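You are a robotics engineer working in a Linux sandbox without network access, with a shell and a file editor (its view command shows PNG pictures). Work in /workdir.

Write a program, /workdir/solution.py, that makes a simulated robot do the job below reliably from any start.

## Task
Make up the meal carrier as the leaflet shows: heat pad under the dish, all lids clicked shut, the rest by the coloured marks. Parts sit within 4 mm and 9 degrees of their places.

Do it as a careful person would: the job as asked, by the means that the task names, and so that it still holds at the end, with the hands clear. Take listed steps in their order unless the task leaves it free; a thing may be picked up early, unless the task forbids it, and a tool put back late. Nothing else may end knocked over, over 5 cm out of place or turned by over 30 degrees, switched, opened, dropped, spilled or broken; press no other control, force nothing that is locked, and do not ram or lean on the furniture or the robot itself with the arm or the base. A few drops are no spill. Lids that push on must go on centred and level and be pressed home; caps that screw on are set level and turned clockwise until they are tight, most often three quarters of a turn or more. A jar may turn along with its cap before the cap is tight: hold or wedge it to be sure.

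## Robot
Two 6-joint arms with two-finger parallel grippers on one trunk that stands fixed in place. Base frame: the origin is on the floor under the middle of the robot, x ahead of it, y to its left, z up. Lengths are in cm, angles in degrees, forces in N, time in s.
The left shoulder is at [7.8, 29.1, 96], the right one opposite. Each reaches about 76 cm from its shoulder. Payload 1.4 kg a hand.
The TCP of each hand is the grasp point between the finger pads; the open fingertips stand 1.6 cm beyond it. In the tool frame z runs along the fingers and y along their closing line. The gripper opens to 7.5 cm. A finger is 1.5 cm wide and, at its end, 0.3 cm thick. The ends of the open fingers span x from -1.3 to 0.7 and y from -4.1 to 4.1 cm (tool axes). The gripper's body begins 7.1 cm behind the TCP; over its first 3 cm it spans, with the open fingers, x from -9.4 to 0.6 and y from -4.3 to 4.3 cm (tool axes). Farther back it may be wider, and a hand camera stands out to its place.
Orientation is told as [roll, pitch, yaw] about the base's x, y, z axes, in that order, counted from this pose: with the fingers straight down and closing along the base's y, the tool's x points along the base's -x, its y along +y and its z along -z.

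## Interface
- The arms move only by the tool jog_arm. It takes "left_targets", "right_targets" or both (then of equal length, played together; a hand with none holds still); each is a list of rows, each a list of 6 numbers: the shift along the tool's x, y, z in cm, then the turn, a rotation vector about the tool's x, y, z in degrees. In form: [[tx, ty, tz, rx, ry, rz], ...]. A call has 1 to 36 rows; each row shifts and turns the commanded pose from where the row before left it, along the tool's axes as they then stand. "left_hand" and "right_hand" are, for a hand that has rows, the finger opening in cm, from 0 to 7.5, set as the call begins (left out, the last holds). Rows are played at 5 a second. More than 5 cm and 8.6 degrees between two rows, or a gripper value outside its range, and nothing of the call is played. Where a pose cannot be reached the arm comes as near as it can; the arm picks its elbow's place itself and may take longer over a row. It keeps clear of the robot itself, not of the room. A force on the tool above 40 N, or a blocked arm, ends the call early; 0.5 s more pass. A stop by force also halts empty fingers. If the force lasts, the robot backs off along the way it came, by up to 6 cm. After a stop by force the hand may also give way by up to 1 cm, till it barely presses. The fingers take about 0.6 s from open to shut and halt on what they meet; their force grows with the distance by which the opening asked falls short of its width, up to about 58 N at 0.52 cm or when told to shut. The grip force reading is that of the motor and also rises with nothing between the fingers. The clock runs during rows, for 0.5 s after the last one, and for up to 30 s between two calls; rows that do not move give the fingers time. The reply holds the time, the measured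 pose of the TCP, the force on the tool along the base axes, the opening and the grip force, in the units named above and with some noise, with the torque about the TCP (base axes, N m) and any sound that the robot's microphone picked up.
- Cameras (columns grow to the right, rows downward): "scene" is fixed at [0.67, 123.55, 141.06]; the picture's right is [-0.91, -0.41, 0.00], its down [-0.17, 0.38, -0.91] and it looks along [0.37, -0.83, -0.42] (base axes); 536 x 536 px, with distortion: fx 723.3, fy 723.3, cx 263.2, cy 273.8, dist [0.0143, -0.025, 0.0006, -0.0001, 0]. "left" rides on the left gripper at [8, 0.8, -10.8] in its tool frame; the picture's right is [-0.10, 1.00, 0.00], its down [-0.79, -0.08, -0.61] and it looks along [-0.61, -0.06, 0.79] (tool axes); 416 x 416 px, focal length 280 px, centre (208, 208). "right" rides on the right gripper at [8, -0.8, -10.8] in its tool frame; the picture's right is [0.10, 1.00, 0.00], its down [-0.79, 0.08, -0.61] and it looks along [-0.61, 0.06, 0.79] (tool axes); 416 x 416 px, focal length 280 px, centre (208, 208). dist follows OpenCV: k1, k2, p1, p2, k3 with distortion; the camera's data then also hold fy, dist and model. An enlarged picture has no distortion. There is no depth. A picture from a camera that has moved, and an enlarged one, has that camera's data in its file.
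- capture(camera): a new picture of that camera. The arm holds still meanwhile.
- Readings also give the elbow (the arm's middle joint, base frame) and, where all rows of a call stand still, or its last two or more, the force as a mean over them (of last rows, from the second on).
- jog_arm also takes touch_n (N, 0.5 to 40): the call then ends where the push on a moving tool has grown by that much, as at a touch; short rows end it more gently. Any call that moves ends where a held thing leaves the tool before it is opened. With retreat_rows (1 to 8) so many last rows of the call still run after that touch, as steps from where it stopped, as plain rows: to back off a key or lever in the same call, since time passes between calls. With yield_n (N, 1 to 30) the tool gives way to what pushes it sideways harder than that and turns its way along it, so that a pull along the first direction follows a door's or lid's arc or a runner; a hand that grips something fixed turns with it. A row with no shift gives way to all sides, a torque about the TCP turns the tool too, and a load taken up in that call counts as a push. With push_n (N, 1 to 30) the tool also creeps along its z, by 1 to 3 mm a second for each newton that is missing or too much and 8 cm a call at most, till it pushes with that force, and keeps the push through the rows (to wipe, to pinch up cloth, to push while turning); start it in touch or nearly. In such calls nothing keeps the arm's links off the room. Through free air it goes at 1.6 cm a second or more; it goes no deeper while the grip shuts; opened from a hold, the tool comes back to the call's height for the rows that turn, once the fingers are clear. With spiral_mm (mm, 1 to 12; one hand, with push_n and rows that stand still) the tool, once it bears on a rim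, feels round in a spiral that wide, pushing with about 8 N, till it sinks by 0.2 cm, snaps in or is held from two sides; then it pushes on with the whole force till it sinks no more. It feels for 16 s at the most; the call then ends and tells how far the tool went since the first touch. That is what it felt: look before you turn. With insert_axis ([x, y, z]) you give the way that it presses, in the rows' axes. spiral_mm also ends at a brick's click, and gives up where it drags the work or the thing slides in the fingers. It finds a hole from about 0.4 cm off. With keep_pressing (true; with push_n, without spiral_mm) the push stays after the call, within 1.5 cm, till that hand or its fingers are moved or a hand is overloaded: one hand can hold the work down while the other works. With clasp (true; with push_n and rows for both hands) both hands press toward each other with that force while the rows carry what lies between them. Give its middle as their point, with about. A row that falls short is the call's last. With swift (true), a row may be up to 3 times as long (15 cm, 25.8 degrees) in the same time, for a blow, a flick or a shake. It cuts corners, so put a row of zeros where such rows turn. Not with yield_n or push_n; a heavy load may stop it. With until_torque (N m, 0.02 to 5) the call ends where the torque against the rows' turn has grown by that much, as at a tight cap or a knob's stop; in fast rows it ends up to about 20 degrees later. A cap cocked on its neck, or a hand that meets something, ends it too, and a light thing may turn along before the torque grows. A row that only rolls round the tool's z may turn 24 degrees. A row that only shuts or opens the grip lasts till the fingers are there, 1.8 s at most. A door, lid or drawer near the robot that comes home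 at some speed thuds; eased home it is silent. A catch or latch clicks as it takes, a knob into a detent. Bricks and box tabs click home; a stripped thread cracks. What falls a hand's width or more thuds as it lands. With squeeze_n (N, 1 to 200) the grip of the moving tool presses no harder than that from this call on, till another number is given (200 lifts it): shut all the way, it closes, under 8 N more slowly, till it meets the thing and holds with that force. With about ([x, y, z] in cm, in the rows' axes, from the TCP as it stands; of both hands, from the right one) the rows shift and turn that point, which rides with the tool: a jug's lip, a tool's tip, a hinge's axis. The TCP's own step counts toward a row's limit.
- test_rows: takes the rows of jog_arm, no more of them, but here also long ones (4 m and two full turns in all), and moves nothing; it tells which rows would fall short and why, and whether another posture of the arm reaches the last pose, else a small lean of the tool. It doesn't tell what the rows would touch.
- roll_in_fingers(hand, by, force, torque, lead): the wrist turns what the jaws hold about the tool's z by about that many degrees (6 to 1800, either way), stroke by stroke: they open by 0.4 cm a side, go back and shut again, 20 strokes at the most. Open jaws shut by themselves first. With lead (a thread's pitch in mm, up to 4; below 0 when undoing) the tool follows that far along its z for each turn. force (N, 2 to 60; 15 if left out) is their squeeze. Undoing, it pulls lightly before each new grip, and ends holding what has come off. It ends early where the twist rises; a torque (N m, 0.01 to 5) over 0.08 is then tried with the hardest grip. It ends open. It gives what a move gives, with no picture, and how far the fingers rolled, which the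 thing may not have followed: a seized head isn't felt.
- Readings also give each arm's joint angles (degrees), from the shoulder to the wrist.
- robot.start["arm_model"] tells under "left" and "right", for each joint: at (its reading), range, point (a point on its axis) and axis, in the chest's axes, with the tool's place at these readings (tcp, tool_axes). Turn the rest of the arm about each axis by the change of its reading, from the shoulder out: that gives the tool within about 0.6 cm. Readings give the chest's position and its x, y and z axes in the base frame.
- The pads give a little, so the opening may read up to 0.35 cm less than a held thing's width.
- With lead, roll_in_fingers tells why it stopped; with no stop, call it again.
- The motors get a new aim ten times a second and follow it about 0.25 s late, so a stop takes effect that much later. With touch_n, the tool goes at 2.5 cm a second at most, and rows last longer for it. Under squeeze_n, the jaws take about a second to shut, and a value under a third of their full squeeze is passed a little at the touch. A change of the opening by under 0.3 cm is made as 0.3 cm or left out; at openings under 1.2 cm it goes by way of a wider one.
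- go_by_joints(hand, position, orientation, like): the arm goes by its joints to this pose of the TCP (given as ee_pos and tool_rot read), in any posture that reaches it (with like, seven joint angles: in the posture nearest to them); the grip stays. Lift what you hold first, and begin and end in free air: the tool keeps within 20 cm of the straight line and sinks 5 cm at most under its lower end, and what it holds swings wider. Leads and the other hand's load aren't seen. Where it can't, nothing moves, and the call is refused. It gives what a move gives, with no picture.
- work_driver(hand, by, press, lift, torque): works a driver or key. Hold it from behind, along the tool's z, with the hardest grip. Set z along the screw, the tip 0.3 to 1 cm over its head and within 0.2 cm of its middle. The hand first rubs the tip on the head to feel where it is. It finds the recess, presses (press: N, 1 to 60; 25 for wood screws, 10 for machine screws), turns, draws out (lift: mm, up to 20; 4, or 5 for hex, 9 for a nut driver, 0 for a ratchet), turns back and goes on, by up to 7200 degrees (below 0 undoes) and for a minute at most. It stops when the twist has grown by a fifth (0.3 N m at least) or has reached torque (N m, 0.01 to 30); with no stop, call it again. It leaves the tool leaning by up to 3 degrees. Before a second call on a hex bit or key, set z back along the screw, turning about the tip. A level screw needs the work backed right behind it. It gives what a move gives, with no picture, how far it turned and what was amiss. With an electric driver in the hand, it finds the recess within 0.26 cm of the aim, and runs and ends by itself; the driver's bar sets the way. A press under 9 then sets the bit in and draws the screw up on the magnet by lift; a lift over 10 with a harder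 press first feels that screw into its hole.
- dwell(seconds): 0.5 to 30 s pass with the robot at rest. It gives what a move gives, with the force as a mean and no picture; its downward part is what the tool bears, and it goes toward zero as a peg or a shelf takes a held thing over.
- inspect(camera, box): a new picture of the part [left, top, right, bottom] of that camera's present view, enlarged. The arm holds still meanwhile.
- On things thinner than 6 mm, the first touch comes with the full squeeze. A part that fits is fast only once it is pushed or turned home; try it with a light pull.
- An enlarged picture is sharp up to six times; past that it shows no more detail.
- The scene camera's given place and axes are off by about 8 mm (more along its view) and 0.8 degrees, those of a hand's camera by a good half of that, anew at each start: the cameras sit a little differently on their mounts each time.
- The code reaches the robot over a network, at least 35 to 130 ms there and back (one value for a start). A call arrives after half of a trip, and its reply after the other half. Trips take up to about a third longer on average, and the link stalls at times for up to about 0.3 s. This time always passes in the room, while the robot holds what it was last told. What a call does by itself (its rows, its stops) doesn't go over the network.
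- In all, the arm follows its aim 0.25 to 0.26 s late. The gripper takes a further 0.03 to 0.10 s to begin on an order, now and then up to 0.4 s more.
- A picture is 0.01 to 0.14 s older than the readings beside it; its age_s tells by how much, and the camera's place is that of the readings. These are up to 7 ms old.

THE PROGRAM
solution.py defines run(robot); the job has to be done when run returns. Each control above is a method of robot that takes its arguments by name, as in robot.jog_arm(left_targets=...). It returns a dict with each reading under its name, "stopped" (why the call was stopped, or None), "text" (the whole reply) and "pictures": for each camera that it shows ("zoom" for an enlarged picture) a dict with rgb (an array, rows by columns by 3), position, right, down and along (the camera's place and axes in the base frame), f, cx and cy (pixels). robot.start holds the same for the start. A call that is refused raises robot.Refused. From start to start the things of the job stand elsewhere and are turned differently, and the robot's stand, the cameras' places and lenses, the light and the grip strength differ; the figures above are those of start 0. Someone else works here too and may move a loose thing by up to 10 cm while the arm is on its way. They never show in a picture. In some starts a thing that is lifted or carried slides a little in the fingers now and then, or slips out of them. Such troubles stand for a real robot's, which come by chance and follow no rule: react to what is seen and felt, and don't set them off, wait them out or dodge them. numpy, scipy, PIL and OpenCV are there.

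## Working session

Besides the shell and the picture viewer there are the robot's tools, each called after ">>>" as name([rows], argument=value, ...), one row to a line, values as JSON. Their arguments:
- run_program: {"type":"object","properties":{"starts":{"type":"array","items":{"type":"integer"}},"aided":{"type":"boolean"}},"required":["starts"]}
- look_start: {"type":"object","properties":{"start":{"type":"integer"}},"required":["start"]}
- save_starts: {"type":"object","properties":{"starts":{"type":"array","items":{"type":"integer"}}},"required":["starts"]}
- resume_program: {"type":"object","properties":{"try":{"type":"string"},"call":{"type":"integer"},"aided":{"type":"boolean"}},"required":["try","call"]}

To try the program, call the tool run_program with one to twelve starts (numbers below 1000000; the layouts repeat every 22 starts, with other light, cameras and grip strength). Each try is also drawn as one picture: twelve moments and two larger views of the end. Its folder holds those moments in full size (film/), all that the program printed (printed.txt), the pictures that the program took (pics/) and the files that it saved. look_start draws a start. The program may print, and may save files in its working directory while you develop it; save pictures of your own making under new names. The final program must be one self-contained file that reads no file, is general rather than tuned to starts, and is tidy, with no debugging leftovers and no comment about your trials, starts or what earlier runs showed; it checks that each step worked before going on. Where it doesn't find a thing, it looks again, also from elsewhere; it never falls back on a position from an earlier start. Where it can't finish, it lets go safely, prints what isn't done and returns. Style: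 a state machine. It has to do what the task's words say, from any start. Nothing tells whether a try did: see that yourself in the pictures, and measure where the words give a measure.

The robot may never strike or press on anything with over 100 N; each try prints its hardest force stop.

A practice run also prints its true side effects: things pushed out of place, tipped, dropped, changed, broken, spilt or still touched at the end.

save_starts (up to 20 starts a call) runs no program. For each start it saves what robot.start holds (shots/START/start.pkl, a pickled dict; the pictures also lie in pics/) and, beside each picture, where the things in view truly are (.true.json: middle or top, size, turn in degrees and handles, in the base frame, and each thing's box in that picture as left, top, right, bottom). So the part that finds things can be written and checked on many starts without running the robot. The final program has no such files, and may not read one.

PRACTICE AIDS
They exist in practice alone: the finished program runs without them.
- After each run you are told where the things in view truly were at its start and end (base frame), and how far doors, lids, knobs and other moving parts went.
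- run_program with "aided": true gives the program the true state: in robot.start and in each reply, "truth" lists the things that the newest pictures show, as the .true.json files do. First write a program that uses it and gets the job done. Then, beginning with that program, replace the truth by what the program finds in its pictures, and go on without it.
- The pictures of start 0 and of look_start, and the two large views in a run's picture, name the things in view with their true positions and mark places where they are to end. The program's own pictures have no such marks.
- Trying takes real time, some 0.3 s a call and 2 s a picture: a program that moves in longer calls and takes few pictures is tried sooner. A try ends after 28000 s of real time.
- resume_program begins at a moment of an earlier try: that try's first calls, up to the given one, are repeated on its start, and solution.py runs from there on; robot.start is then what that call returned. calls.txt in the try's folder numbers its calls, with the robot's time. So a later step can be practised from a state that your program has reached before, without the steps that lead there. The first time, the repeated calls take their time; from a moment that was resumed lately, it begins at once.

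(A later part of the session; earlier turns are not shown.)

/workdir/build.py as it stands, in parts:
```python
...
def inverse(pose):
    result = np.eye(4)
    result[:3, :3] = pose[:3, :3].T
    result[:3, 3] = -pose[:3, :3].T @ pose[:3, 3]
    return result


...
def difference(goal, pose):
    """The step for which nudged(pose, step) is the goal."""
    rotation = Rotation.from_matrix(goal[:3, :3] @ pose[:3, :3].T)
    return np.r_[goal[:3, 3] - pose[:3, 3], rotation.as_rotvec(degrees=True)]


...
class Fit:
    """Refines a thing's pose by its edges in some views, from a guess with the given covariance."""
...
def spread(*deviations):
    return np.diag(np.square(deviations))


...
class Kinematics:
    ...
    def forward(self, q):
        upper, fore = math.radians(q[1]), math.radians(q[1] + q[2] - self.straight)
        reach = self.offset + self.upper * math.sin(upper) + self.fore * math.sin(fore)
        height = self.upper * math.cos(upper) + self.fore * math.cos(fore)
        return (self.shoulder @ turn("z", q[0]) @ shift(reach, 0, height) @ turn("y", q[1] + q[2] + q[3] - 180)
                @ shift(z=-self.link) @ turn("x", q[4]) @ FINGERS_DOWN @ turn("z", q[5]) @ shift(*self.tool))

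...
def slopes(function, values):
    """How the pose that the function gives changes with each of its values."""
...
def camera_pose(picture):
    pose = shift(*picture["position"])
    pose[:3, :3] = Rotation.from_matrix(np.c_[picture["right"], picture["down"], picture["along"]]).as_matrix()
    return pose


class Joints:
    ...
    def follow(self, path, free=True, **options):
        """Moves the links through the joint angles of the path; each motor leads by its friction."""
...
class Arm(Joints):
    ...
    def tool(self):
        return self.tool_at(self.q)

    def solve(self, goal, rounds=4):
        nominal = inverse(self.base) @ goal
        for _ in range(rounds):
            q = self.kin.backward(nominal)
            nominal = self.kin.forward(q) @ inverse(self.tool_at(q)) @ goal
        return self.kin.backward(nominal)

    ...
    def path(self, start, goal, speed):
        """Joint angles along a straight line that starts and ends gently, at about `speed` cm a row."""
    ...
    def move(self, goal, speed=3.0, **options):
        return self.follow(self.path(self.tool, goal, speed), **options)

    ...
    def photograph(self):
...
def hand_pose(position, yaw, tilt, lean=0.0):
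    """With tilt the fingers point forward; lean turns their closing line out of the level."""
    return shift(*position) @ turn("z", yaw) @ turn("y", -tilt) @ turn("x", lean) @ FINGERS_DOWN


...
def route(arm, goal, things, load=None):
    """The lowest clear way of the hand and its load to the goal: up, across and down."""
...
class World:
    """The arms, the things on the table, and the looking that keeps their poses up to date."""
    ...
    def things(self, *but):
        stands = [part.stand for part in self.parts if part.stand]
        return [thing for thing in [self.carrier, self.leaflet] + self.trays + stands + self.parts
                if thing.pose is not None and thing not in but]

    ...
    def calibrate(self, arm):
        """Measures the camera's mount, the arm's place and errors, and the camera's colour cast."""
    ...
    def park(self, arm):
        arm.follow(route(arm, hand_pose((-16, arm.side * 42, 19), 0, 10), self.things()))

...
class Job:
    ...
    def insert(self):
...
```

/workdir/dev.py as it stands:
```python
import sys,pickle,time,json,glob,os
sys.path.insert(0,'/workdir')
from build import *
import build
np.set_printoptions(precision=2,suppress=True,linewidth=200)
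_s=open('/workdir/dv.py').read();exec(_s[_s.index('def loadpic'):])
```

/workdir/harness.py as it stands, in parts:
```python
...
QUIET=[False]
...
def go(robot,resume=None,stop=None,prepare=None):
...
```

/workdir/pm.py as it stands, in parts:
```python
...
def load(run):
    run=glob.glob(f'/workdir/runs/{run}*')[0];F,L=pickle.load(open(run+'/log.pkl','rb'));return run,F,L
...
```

View /workdir/runs/013_start1/film/05_127s.png

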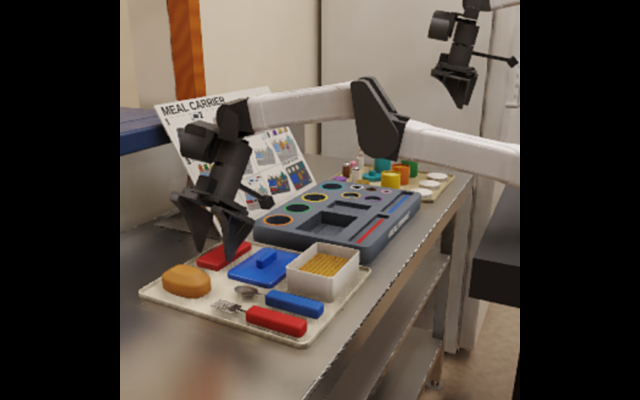

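```bash
cd /workdir; cat > t4.py <<'E'
from pm import *
run,F,L=load('013_start1')
for n in (52,54,56,58):
    j,name=pickle.load(open(f'{run}/ck{n}.pkl','rb'));a=j.world.arms[0]
    print(n,a.q,a.motors,a.errors[27:],a.tool[:3,3],(a.base@a.kin.forward(a.q))[:3,3],difference(a.tool,a.base@a.kin.forward(a.q)))
    if n>52:
        p=a.picture;print('   cam',p['position'],p['age_s'] if 'age_s' in p else '',difference(camera_pose(p),a.kin.forward(a.q)@a.given_mount))
print(difference(a.mount,a.given_mount),a.kin.straight,a.kin.tool,np.sqrt(np.diag(a.covariance)))
E
python3 t4.py
```

```text
52 [44.76 24.26 72.77 73.79 -4.48 49.7 ] [44.89 24.26 72.77 73.79 -4.48 49.7 ] [-0.02  0.09 -0.03 -0.03  0.04  0.17] [-16.26  41.84  18.86] [-21.37  42.55  17.78] [ 5.11 -0.72  1.08 -4.55 -0.24  0.32]
54 [  8.56  69.39  33.85  61.65  36.29 -67.12] [  8.44  69.39  33.85  61.65  36.29 -67.12] [-0.  0. -0. -0.  0.  0.] [12.24 29.45  2.37] [ 8.19 30.93  1.82] [ 4.05 -1.48  0.55 -3.4   0.67 -0.66]
   cam [57.73 32.08 86.09] 0.053 [ 0.   -0.11 -0.   -0.    0.   -0.12]
56 [ 10.12  74.1   26.38  66.21  36.49 -66.96] [ 10.25  74.1   26.38  66.21  36.49 -66.96] [-0.  0. -0. -0.  0.  0.] [11.68 30.94  1.44] [ 7.53 32.41  0.86] [ 4.15 -1.47  0.57 -3.34  0.57 -0.57]
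   cam [57.63 33.77 85.25] 0.038 [-0.01  0.12 -0.   -0.    0.    0.13]
58 [ 11.08  73.62  26.09  66.07  35.98 -67.3 ] [ 11.21  73.62  26.09  66.07  35.98 -67.3 ] [-0.  0. -0. -0.  0.  0.] [11.73 31.74  1.98] [ 7.52 33.23  1.42] [ 4.21 -1.48  0.56 -3.4   0.54 -0.6 ]
   cam [57.86 34.56 85.83] 0.042 [-0.01  0.12 -0.   -0.    0.    0.13]
[ 0.09 -0.33 -0.21 -0.15 -0.04  0.09] 13.736265923241746 [ 4.4   0.   16.63] [1.25 0.23 0.46 0.42 0.1  0.37 0.08 0.14 0.12 0.13 0.13 0.06 0.29 0.49 0.26 0.28 0.99 0.21 0.07 0.08 1.22 0.04 0.04 0.05 0.08 0.08 0.36 0.05 0.05 0.05 0.1  0.1  0.1 ]
```

```bash
cd /workdir; cat > solution.py <<'E'
import sys;sys.path.insert(0,'/workdir')
import harness
from build import *
def prep(job,state):
    W=job.world;a=job.arm;pad=W.parts[0];harness.QUIET[0]=True
    def look(tag):
        v=a.photograph();f=Fit(pad,pad.pose,spread(1.5,1.5,.6,2,2,3),[v],[],(30,22,14,9,6,4,3,2,2,2))
        c=Fit(W.carrier,np.eye(4),spread(1.5,1.5,.6,2,2,3),[v],[],(14,9,6,4,3,2,2,2))
        print(tag,a.q.round(1),(a.command-a.q)[0].round(2),'pad',f.hits,f.count,difference(f.pose,pad.pose),'car',c.hits,difference(c.pose,np.eye(4))[:3])
    for x,y,z,yaw,tilt in ((11.5,29,4,81,35),(11.5,30.5,4,81,35),(11.5,32,4,81,35),(11.5,30.5,4,81,35),(11.5,29,4,81,35),(9,29,5,81,35),(9,30.5,5,81,35),(9,29,6,60,25),(9,29,6,30,25),(9,28,6,0,25),(9,26,6,-40,25),(10,26,5,-80,35),(10,24.5,5,-80,35),(0,0,8,81,35),(0,1.5,8,81,35),(0,0,8,81,35)):
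        a.follow(route(a,hand_pose((x,y,z),yaw,tilt),W.things()));look((x,y,z,yaw,tilt))
    return job.review
def run(robot): harness.go(robot,('013_start1',52),stop=lambda j,n:True,prepare=prep)
E
```

```text
(no output)
```

>>> resume_program(try="runs/013_start1", call=52)

```text
start 1: the program ran to its end; ended at 147 s after 33 calls; force stops 0; side effects: none; picture: runs/014_start1/film.png
truly, at the start (base frame, cm): meal carrier middle [48.2, 16.0, 77.8], turned -91.0 degrees; heat pad middle [60.3, 43.7, 77.2], turned -91.0 degrees; dinner dish middle [39.6, 44.1, 78.7], turned -91.0 degrees; finger roll middle [58.7, 56.1, 78.4], turned -91.0 degrees; easy grip fork middle [43.3, 58.8, 77.4], turned -1.0 degrees; easy grip spoon middle [43.2, 53.6, 77.4], turned -1.0 degrees; soup pot middle [45.4, -17.0, 78.9], turned -91.0 degrees; pea pot middle [45.3, -25.3, 78.9], turned -91.0 degrees; custard pot middle [45.5, -8.7, 78.9], turned -91.0 degrees; feeding cup middle [53.6, -25.4, 80.4], turned -91.0 degrees; drinking straw middle [61.0, -26.2, 83.1], turned -91.0 degrees; butter portion middle [53.0, -8.1, 77.3], turned -91.0 degrees; jam portion middle [59.8, -8.2, 77.3], turned -91.0 degrees; little salt pot middle [56.9, -12.3, 78.6], turned -91.0 degrees; little pepper pot middle [61.0, -15.4, 78.6], turned -91.0 degrees; diet peg middle [61.1, -20.7, 78.3], turned -91.0 degrees
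truly, at the end (base frame, cm): meal carrier middle [48.2, 16.0, 77.8], turned -91.0 degrees; heat pad middle [60.3, 43.7, 77.2], turned -91.0 degrees; dinner dish middle [39.6, 44.1, 78.7], turned -91.0 degrees; finger roll middle [58.7, 56.1, 78.4], turned -91.0 degrees; easy grip fork middle [43.3, 58.8, 77.4], turned -1.0 degrees; easy grip spoon middle [43.2, 53.6, 77.4], turned -1.0 degrees; soup pot middle [45.4, -17.0, 78.9], turned -91.0 degrees; pea pot middle [45.3, -25.3, 78.9], turned -91.0 degrees; custard pot middle [45.5, -8.7, 78.9], turned -91.0 degrees; feeding cup middle [53.6, -25.4, 80.4], turned -91.0 degrees; drinking straw middle [61.0, -26.2, 83.1], turned -91.0 degrees; butter portion middle [53.0, -8.1, 77.3], turned -91.0 degrees; jam portion middle [59.8, -8.2, 77.3], turned -91.0 degrees; little salt pot middle [56.9, -12.3, 78.6], turned -91.0 degrees; little pepper pot middle [61.0, -15.4, 78.6], turned -91.0 degrees; diet peg middle [61.1, -20.7, 78.3], turned -91.0 degrees
(11.5, 29, 4, 81, 35) [  8.1  63.9  41.   58.9  35.4 -63.4] -0.24 pad 87 87 [0.1  0.48 0.09 0.36 0.29 0.63] car 0 [0. 0. 0.]
(11.5, 30.5, 4, 81, 35) [ 10.1  64.4  39.9  57.8  34.8 -61.6] 0.54 pad 77 77 [0.08 0.94 0.09 0.   0.   0.9 ] car 0 [0. 0. 0.]
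(11.5, 32, 4, 81, 35) [ 11.7  65.   38.7  58.1  34.3 -59.8] 0.48 pad 69 69 [ 0.1   1.12  0.11 -0.03 -0.03  1.  ] car 0 [0. 0. 0.]
(11.5, 30.5, 4, 81, 35) [ 10.5  64.9  39.5  58.2  35.1 -61.4] -0.87 pad 75 75 [ 0.11  0.89  0.13 -0.05  0.06  0.86] car 0 [0. 0. 0.]
(11.5, 29, 4, 81, 35) [  8.4  64.3  41.5  58.5  35.5 -63.3] -0.57 pad 89 90 [0.1  0.48 0.12 0.3  0.19 0.61] car 0 [0. 0. 0.]
(9, 29, 5, 81, 35) [  9.1  54.4  56.9  51.7  34.8 -62.4] 0.35 pad 82 83 [-0.11  0.37  0.01  0.11  0.11  0.45] car 0 [0. 0. 0.]
(9, 30.5, 5, 81, 35) [ 10.9  54.6  55.9  51.2  34.8 -60.6] 0.25 pad 69 69 [-0.06  0.33  0.03  0.11  0.05  0.44] car 0 [0. 0. 0.]
(9, 29, 6, 60, 25) [ 12.3  51.7  57.8  48.9  20.1 -39.5] 0.77 pad 104 104 [-0.11  0.28 -0.03  0.59  0.29  0.6 ] car 0 [0. 0. 0.]
(9, 29, 6, 30, 25) [14.2 47.8 66.1 38.2  8.2 -9.3] 0.63 pad 109 109 [-0.09  0.23 -0.01  0.54  0.09  0.61] car 0 [0. 0. 0.]
(9, 28, 6, 0, 25) [15.  47.7 65.6 38.9 -4.7 18.6] 0.52 pad 109 109 [-0.07  0.16  0.01  0.4   0.31  0.62] car 30 [ 0.17 -0.04 -0.19]
(9, 26, 6, -40, 25) [ 14.6  52.4  56.3  53.7 -18.1  57.3] -0.61 pad 102 102 [ 0.   -0.06 -0.01  0.21  0.25  0.39] car 314 [-0.01  0.05  0.02]
(10, 26, 5, -80, 35) [ 18.2  70.3  24.2  83.5 -31.8 105.3] 0.48 pad 57 57 [ 0.33  1.98  0.27  0.02 -0.34  2.25] car 504 [1.26 1.7  0.32]
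(10, 24.5, 5, -80, 35) [ 16.4  69.4  29.1  83.7 -32.1 103.8] -0.61 pad 53 53 [ 0.25  1.42  0.28 -0.06 -0.28  1.84] car 517 [0.97 1.19 0.32]
(0, 0, 8, 81, 35) [ -27.7   47.2   62.7   79.3   35.8 -107.1] -0.71 pad 102 109 [ 0.47  3.11 -0.45 -5.44 -0.1  -4.36] car 595 [-0.08  0.03  0.09]
(0, 1.5, 8, 81, 35) [ -25.8   44.3   67.7   75.2   36.2 -104.5] 0.38 pad 104 107 [ 0.39  3.3  -0.55 -4.67 -0.51 -3.65] car 557 [-0.1   0.2   0.07]
(0, 0, 8, 81, 35) [ -28.    46.8   63.5   78.5   35.8 -107. ] -0.48 pad 102 108 [ 0.42  3.17 -0.45 -5.61 -0.03 -4.5 ] car 594 [-0.08  0.06  0.08]
END 85 146.3 40 not done: ['heat pad', 'dish', 'dish lid', 'cup', 'custard pot', 'pea pot', 'soup pot', 'cup lid', 'snap lid', 'snap lid', 'snap lid', 'straw', 'jam', 'butter', 'roll', 'peg', 'pepper', 'salt', 'spoon', 'fork']
```

```bash
cd /workdir; cat > solution.py <<'E'
import sys,pickle;sys.path.insert(0,'/workdir')
from build import *
np.set_printoptions(precision=2,suppress=True,linewidth=200)
def run(robot):
    W=World(robot);out=open('log.txt','w');D={}
    for a in W.arms:
        W.calibrate(a);print(a.hand,a.errors[:21],file=out);last=np.eye(4);D[a.hand]=[]
        for x in (-8,-4,0,2,4,5.5,7,8,9,10,11,12,13):
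            goal=hand_pose((x,a.side*22,9),-a.side*70,25)
            if a.solve(goal)[2]-a.kin.straight<7: break
            a.move(goal);v=a.photograph()
            c=Fit(W.carrier,np.eye(4),spread(1.5,1.5,.6,2,2,3),[v],[],(14,9,6,4,3,2,2,2),last);last=c.pose
            d=difference(inverse(c.pose)@a.tool,a.tool);J=slopes(a.tool_at,a.q)
            print(x,a.q.round(1),c.hits,d,np.linalg.solve(J.T@J+1e-3*np.eye(6),J.T@d),file=out);D[a.hand].append((a.q,inverse(c.pose)@a.tool))
        W.park(a)
    out.close()
    for a in W.arms: a.robot=None
    pickle.dump((W,D),open('d.pkl','wb'))
E
```

```text
(no output)
```

>>> run_program(starts=[1,3,5])

```text
start 1: the program ran to its end; ended at 110 s after 70 calls; force stops 0; side effects: none; picture: runs/015_start1/film.png
truly, at the start (base frame, cm): meal carrier middle [48.2, 16.0, 77.8], turned -91.0 degrees; heat pad middle [60.3, 43.7, 77.2], turned -91.0 degrees; dinner dish middle [39.6, 44.1, 78.7], turned -91.0 degrees; finger roll middle [58.7, 56.1, 78.4], turned -91.0 degrees; easy grip fork middle [43.3, 58.8, 77.4], turned -1.0 degrees; easy grip spoon middle [43.2, 53.6, 77.4], turned -1.0 degrees; soup pot middle [45.4, -17.0, 78.9], turned -91.0 degrees; pea pot middle [45.3, -25.3, 78.9], turned -91.0 degrees; custard pot middle [45.5, -8.7, 78.9], turned -91.0 degrees; feeding cup middle [53.6, -25.4, 80.4], turned -91.0 degrees; drinking straw middle [61.0, -26.2, 83.1], turned -91.0 degrees; butter portion middle [53.0, -8.1, 77.3], turned -91.0 degrees; jam portion middle [59.8, -8.2, 77.3], turned -91.0 degrees; little salt pot middle [56.9, -12.3, 78.6], turned -91.0 degrees; little pepper pot middle [61.0, -15.4, 78.6], turned -91.0 degrees; diet peg middle [61.1, -20.7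, 78.3], turned -91.0 degrees
truly, at the end (base frame, cm): meal carrier middle [48.2, 16.0, 77.8], turned -91.0 degrees; heat pad middle [60.3, 43.7, 77.2], turned -91.0 degrees; dinner dish middle [39.6, 44.1, 78.7], turned -91.0 degrees; finger roll middle [58.7, 56.1, 78.4], turned -91.0 degrees; easy grip fork middle [43.3, 58.8, 77.4], turned -1.0 degrees; easy grip spoon middle [43.2, 53.6, 77.4], turned -1.0 degrees; soup pot middle [45.4, -17.0, 78.9], turned -91.0 degrees; pea pot middle [45.3, -25.3, 78.9], turned -91.0 degrees; custard pot middle [45.5, -8.7, 78.9], turned -91.0 degrees; feeding cup middle [53.6, -25.4, 80.4], turned -91.0 degrees; drinking straw middle [61.0, -26.2, 83.1], turned -91.0 degrees; butter portion middle [53.0, -8.1, 77.3], turned -91.0 degrees; jam portion middle [59.8, -8.2, 77.3], turned -91.0 degrees; little salt pot middle [56.9, -12.3, 78.6], turned -91.0 degrees; little pepper pot middle [61.0, -15.4, 78.6], turned -91.0 degrees; diet peg middle [61.1, -20.7, 78.3], turned -91.0 degrees

start 3: the program ran to its end; ended at 98 s after 62 calls; force stops 0; side effects: none; picture: runs/015_start3/film.png
truly, at the start (base frame, cm): meal carrier middle [51.8, 5.4, 77.8], turned -91.0 degrees; heat pad middle [63.8, 33.1, 77.2], turned -91.0 degrees; dinner dish middle [43.1, 33.5, 78.7], turned -91.0 degrees; finger roll middle [62.3, 45.5, 78.4], turned -91.0 degrees; easy grip fork middle [46.8, 48.2, 77.4], turned -1.0 degrees; easy grip spoon middle [46.7, 43.0, 77.4], turned -1.0 degrees; soup pot middle [48.9, -27.6, 78.9], turned -91.0 degrees; pea pot middle [48.8, -35.9, 78.9], turned -91.0 degrees; custard pot middle [49.0, -19.3, 78.9], turned -91.0 degrees; feeding cup middle [57.1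, -36.0, 80.4], turned -91.0 degrees; drinking straw middle [64.5, -36.8, 83.1], turned -91.0 degrees; butter portion middle [56.5, -18.7, 77.3], turned -91.0 degrees; jam portion middle [63.3, -18.8, 77.3], turned -91.0 degrees; little salt pot middle [60.4, -23.0, 78.6], turned -91.0 degrees; little pepper pot middle [64.6, -26.0, 78.6], turned -91.0 degrees; diet peg middle [64.6, -31.3, 78.3], turned -91.0 degrees
truly, at the end (base frame, cm): meal carrier middle [51.8, 5.4, 77.8], turned -91.0 degrees; heat pad middle [63.8, 33.1, 77.2], turned -91.0 degrees; dinner dish middle [43.1, 33.5, 78.7], turned -91.0 degrees; finger roll middle [62.3, 45.5, 78.4], turned -91.0 degrees; easy grip fork middle [46.8, 48.2, 77.4], turned -1.0 degrees; easy grip spoon middle [46.7, 43.0, 77.4], turned -1.0 degrees; soup pot middle [48.9, -27.6, 78.9], turned -91.0 degrees; pea pot middle [48.8, -35.9, 78.9], turned -91.0 degrees; custard pot middle [49.0, -19.3, 78.9], turned -91.0 degrees; feeding cup middle [57.1, -36.0, 80.4], turned -91.0 degrees; drinking straw middle [64.5, -36.8, 83.1], turned -91.0 degrees; butter portion middle [56.5, -18.7, 77.3], turned -91.0 degrees; jam portion middle [63.3, -18.8, 77.3], turned -91.0 degrees; little salt pot middle [60.4, -23.0, 78.6], turned -91.0 degrees; little pepper pot middle [64.6, -26.0, 78.6], turned -91.0 degrees; diet peg middle [64.6, -31.3, 78.3], turned -91.0 degrees

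start 5: the program ran to its end; ended at 111 s after 74 calls; force stops 0; side effects: none; picture: runs/015_start5/film.png
truly, at the start (base frame, cm): meal carrier middle [48.2, 8.9, 77.8], turned -91.0 degrees; heat pad middle [60.3, 36.6, 77.2], turned -91.0 degrees; dinner dish middle [39.6, 37.0, 78.7], turned -91.0 degrees; finger roll middle [58.7, 49.0, 78.4], turned -91.0 degrees; easy grip fork middle [43.3, 51.7, 77.4], turned -1.0 degrees; easy grip spoon middle [43.2, 46.5, 77.4], turned -1.0 degrees; soup pot middle [45.4, -24.1, 78.9], turned -91.0 degrees; pea pot middle [45.3, -32.4, 78.9], turned -91.0 degrees; custard pot middle [45.5, -15.8, 78.9], turned -91.0 degrees; feeding cup middle [53.6, -32.5, 80.4], turned -91.0 degrees; drinking straw middle [61.0, -33.3, 83.1], turned -91.0 degrees; butter portion middle [53.0, -15.2, 77.3], turned -91.0 degrees; jam portion middle [59.8, -15.3, 77.3], turned -91.0 degrees; little salt pot middle [56.9, -19.4, 78.6], turned -91.0 degrees; little pepper pot middle [61.0, -22.5, 78.6], turned -91.0 degrees; diet peg middle [61.1, -27.8, 78.3], turned -91.0 degrees
truly, at the end (base frame, cm): meal carrier middle [48.2, 8.9, 77.8], turned -91.0 degrees; heat pad middle [60.3, 36.6, 77.2], turned -91.0 degrees; dinner dish middle [39.6, 37.0, 78.7], turned -91.0 degrees; finger roll middle [58.7, 49.0, 78.4], turned -91.0 degrees; easy grip fork middle [43.3, 51.7, 77.4], turned -1.0 degrees; easy grip spoon middle [43.2, 46.5, 77.4], turned -1.0 degrees; soup pot middle [45.4, -24.1, 78.9], turned -91.0 degrees; pea pot middle [45.3, -32.4, 78.9], turned -91.0 degrees; custard pot middle [45.5, -15.8, 78.9], turned -91.0 degrees; feeding cup middle [53.6, -32.5, 80.4], turned -91.0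 degrees; drinking straw middle [61.0, -33.3, 83.1], turned -91.0 degrees; butter portion middle [53.0, -15.2, 77.3], turned -91.0 degrees; jam portion middle [59.8, -15.3, 77.3], turned -91.0 degrees; little salt pot middle [56.9, -19.4, 78.6], turned -91.0 degrees; little pepper pot middle [61.0, -22.5, 78.6], turned -91.0 degrees; diet peg middle [61.1, -27.8, 78.3], turned -91.0 degrees
```

```bash
cd /workdir; cat runs/015_start*/log.txt | tr -s ' '
```

```text
left [-1.53 -0.13 -0.05 3.39 -2.63 -3.42 0.01 0. 0.03 0.01 -0.1 0.03 -0.01 -0.07 0.54 3.65 1.16 1.01 0.08 -0.07 -1.41]
-8 [ 16.8 18. 104.6 53.9 -22.6 91.8] 742 [ 0.1 0.07 0.05 -0.25 -0.1 -0.08] [ 0.19 0.24 -0.39 0.26 -0.27 0.3 ]
-4 [ 15.1 26. 93.1 56.6 -22.4 89.8] 705 [ 0.04 0.16 -0.02 -0.24 -0.03 0.11] [ 0.31 0.24 -0.28 0.18 -0.24 0.22]
0 [ 13.6 33.5 81.2 60.1 -22.4 88.3] 787 [ 0.03 0.14 -0.03 -0.2 0.01 0.12] [ 0.26 0.25 -0.3 0.18 -0.2 0.14]
2 [ 12.8 38.4 73.6 62.4 -22.3 87.3] 809 [ 0.05 0.14 -0.04 -0.16 0.02 0.12] [ 0.21 0.28 -0.35 0.18 -0.15 0.1 ]
4 [ 12.2 43.7 64.7 66.1 -22.3 86.9] 812 [ 0. 0.1 -0.1 -0.16 0.12 0.1 ] [ 0.17 0.27 -0.23 0.14 -0.13 0.07]
5.5 [ 11.8 48.2 56.5 69.5 -22.3 86.4] 736 [-0.05 0.09 -0.15 -0.16 0.14 0.07] [ 0.16 0.15 0.09 -0.02 -0.13 0.1 ]
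7 [ 11.4 52.1 49.8 71.9 -22.3 86.2] 663 [-0.04 0.11 -0.12 -0.16 0.08 0.12] [ 0.18 0.11 0.08 -0.05 -0.14 0.06]
8 [ 10.9 56.5 41.6 75.6 -22.3 85.6] 614 [-0.18 -0.11 -0.19 -0.21 0.2 -0.06] [-0.02 -0.43 1.24 -0.55 -0.16 0.04]
9 [ 10.9 62.7 30. 81.2 -22.3 85.6] 578 [-0.5 -1.18 -0.39 -0.25 0.58 -1. ] [-1.12 -2.69 6.03 -2.71 -0.11 -0.12]
right [-1.53 0.97 -2.98 5.1 -1.05 -0.58 -0.25 -0.01 -0.05 -0.01 -0.01 0.06 0.21 0.15 0.36 -0.54 3.34 0.71 -0.05 -0.07 1.5 ]
-8 [ 33.1 20.5 101.4 34. 15.8 -32.4] 983 [-0.37 -0.33 -0.05 0.1 -0.1 -0.08] [-0.1 -1.09 1.68 -0.71 0.03 -0.01]
-4 [ 30. 28.1 91.3 38.8 16.7 -35.8] 816 [-0.36 -0.27 -0.01 0.13 0.02 -0.09] [-0.11 -1.01 1.59 -0.63 0.12 0.02]
0 [ 27.5 35.6 79. 43.6 17.3 -38.1] 863 [-0.28 -0.23 0.04 0.15 -0.03 -0.15] [-0.13 -0.95 1.48 -0.64 0.1 0.06]
2 [ 26.2 40.1 71.1 46.8 18. -38.9] 914 [-0.21 -0.17 0.07 0.13 -0.03 -0.16] [-0.1 -0.81 1.24 -0.53 0.08 0.09]
4 [ 25.4 45. 62.8 50.5 18.1 -40.1] 915 [-0.17 -0.14 0.09 0.15 -0.01 -0.15] [-0.1 -0.75 1.13 -0.49 0.11 0.09]
5.5 [ 24.4 49. 55.3 53.5 18.4 -41. ] 879 [-0.08 -0.1 0.16 0.17 -0.08 -0.15] [-0.1 -0.59 0.75 -0.33 0.09 0.09]
7 [ 23.8 55.1 44.6 58.8 18.4 -41.5] 801 [-0.05 -0.1 0.09 0.19 0. -0.16] [-0.13 -0.5 0.75 -0.35 0.15 0.09]
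8 [ 23.1 59.5 36.5 62.5 18.8 -42.1] 754 [-0.15 -0.1 0.1 0.17 0.05 -0.2 ] [-0.08 -0.95 1.61 -0.72 0.14 0.17]
left [ 0.22 0.27 -0.11 0.94 0.09 -0.05 -0.01 0.04 -0.01 -0.03 -0.05 0.07 0.27 -0. 0.33 0.49 -0.51 0.34 0.03 0. -0.25]
-8 [ 0.5 21.6 100.5 48.2 -23.9 69. ] 865 [ 0.12 0.02 -0.02 -0.09 0.1 0. ] [ 0.06 0.35 -0.44 0.21 -0.1 0.05]
-4 [ 0.5 29.5 88. 52.5 -23.7 69.5] 796 [ 0.08 0.01 0.01 -0.08 0.07 -0.02] [ 0.04 0.23 -0.39 0.24 -0.09 0.04]
0 [ 0.3 38.5 73.5 57.6 -23.9 68.8] 831 [ 0.1 0.13 0.04 -0.08 0.05 0.21] [ 0.19 0.25 -0.49 0.28 -0.08 -0.03]
2 [ 0.3 44.1 64. 61.7 -23.7 69.4] 826 [ 0.11 0.1 0.02 -0.05 0.05 0.15] [ 0.14 0.34 -0.63 0.34 -0.05 -0.02]
4 [ 0.2 50.4 52.6 66.9 -23.7 69. ] 796 [ 0.06 0.13 0.04 -0.07 0.05 0.22] [ 0.17 0.23 -0.5 0.29 -0.06 -0.07]
5.5 [ 0.2 56.5 41.5 71.9 -23.8 69.2] 718 [ 0.06 0.1 0.01 -0.04 0.09 0.13] [ 0.12 0.36 -0.7 0.41 -0.03 -0.02]
7 [ 0.2 62.7 28.8 77.5 -23.8 68.8] 679 [ 0.04 0.1 0.07 -0.11 -0. 0.15] [ 0.14 0.2 -0.53 0.31 -0.11 -0.03]
right [ 1.04 -0.2 0.13 1.56 -1.57 1.15 -0.05 0.02 -0.04 -0.04 -0.08 -0.02 0.32 0.01 0.26 0.54 1.01 0.51 0.03 0.04 0.67]
-8 [ 16.2 20.6 100.8 40.9 21.1 -50.9] 931 [-0.07 0.03 -0.05 0.06 -0.02 -0.03] [ 0.05 -0.12 0.29 -0.23 0.03 0.09]
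-4 [ 14.3 28.9 90.1 44.5 21.9 -52.8] 795 [-0.04 -0.02 -0.03 0.05 0.03 0.03] [-0.04 -0.05 0.16 -0.08 0.07 -0.06]
0 [ 12.9 37.9 75.2 51.1 22.3 -54.6] 856 [-0.06 -0.02 -0.04 0.11 0.06 0.03] [-0.05 -0.1 0.25 -0.11 0.14 -0.05]
2 [ 12.3 42.9 67. 54.4 22.2 -55.2] 857 [-0.04 -0.01 -0.04 0.13 0.06 -0.05] [-0.06 -0.07 0.22 -0.13 0.14 0.03]
4 [ 11.8 48.1 57.5 58.5 22.3 -55.5] 868 [-0.05 -0. -0.02 0.12 0.04 -0.05] [-0.03 -0.15 0.32 -0.17 0.12 0.05]
5.5 [ 11.3 53.5 47.7 63.1 22.6 -55.7] 824 [-0.08 -0.05 -0.05 0.1 0.04 -0.03] [-0.07 -0.28 0.64 -0.34 0.11 -0.01]
7 [ 11. 59.9 33.9 69. 22.3 -56.1] 766 [-0.31 -0.08 -0.31 -0.09 0.55 0.02] [-0.03 -0.59 1.74 -0.56 0.04 -0.05]
left [ 0.94 0.3 0.25 -0.93 -0.2 0.71 -0.02 0.03 -0.03 -0.02 0.07 0.04 0.2 -0.01 0.49 -0.73 -0.24 0.06 0.16 -0.14 -0.2 ]
-8 [ 6.6 17. 106.9 51.3 -24.3 75.2] 912 [ 0.07 -0. -0.03 -0.39 0.02 0.01] [ 0.17 0.26 -0.23 0.1 -0.4 0.13]
-4 [ 5.6 24.9 95.6 53.9 -24.3 74.2] 781 [ 0.05 0.1 0.02 -0.34 0.04 0.18] [ 0.28 0.18 -0.27 0.2 -0.34 0.07]
0 [ 5.1 33.1 82.6 58.3 -24.2 73.8] 838 [ 0.1 0.08 0.05 -0.36 0.07 0.14] [ 0.24 0.3 -0.56 0.38 -0.36 0.06]
2 [ 4.8 37.8 75. 61.1 -24.2 73.6] 832 [ 0.08 0.08 0.03 -0.36 0.03 0.12] [ 0.22 0.27 -0.48 0.31 -0.36 0.06]
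4 [ 4.5 42.8 66.1 64.7 -24. 73.3] 784 [ 0.07 0.07 0.06 -0.3 0.06 0.15] [ 0.19 0.27 -0.57 0.38 -0.3 0. ]
5.5 [ 4.4 47.1 58.9 67.9 -24. 73.1] 721 [ 0.1 0.1 0.06 -0.3 0.02 0.16] [ 0.21 0.34 -0.7 0.41 -0.3 0.01]
7 [ 4.3 51.5 50.7 70.9 -24. 72.8] 610 [ 0.09 0.1 0.11 -0.28 -0.01 0.18] [ 0.2 0.31 -0.78 0.47 -0.28 -0.02]
8 [ 4.1 55.7 43.6 74.3 -24. 72.8] 592 [ 0.06 0.11 0.08 -0.26 0.04 0.17] [ 0.2 0.36 -0.83 0.53 -0.26 -0. ]
9 [ 4.1 61.5 32.5 79.9 -24. 72.6] 544 [ 0.11 0.11 0.09 -0.25 0.1 0.16] [ 0.18 0.85 -1.81 1.05 -0.24 -0.01]
right [-0.16 -0.09 0.72 -0.25 0.49 0.19 -0.15 0.09 -0.05 -0.07 -0.02 0.01 0.22 -0.03 0.36 0.15 0.15 0.3 -0.11 -0.13 0.36]
-8 [ 23.8 17. 106.2 38.2 17.3 -42.8] 920 [ 0.11 -0.02 0.12 0.22 -0.03 0.03] [-0.19 0.02 -0.27 0.18 0.24 -0.16]
-4 [ 21.2 25.1 95.6 41.5 18.1 -45.7] 888 [ 0.09 -0.03 0.13 0.25 -0.08 -0.1 ] [-0.16 -0.09 -0.14 0.05 0.21 -0. ]
0 [ 19.2 33.2 83.1 46.8 18.6 -47.8] 918 [ 0.1 -0.06 0.13 0.29 -0.05 -0.06] [-0.22 -0.03 -0.21 0.12 0.29 -0.08]
2 [ 18.2 37.6 75.6 50.2 19. -48.5] 979 [ 0.08 -0.08 0.17 0.31 -0.08 -0.13] [-0.22 -0.14 -0.11 0.07 0.28 -0.01]
4 [ 17.4 42.4 67.6 53.7 19.1 -49.2] 953 [ 0.09 -0.06 0.15 0.32 -0.06 -0.07] [-0.21 -0.04 -0.21 0.12 0.31 -0.06]
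5.5 [ 16.9 46.4 60.4 57. 19.2 -49.6] 898 [ 0.07 -0.09 0.14 0.3 -0.05 -0.11] [-0.22 -0.07 -0.15 0.09 0.29 -0.03]
7 [ 16.4 50.9 52.5 60.4 19.6 -50.5] 833 [ 0.07 -0.09 0.16 0.33 -0.13 -0.1 ] [-0.22 -0.17 0.01 -0.04 0.3 -0.04]
8 [ 16. 54.2 46.1 63.7 19.5 -50.9] 770 [ 0.07 -0.11 0.21 0.32 -0.13 -0.13] [-0.23 -0.22 -0.01 0.02 0.29 -0.03]
9 [ 15.8 60.3 35.9 69.3 19.6 -50.9] 716 [ 0.03 -0.1 0.14 0.28 -0.04 -0.12] [-0.2 -0.2 0.1 -0.02 0.27 -0.02]
10 [ 15.4 63. 28.8 72. 19.7 -51.3] 660 [ 0.06 -0.12 0.19 0.3 -0.12 -0.15] [-0.22 -0.22 0.06 -0.02 0.26 -0. ]
```

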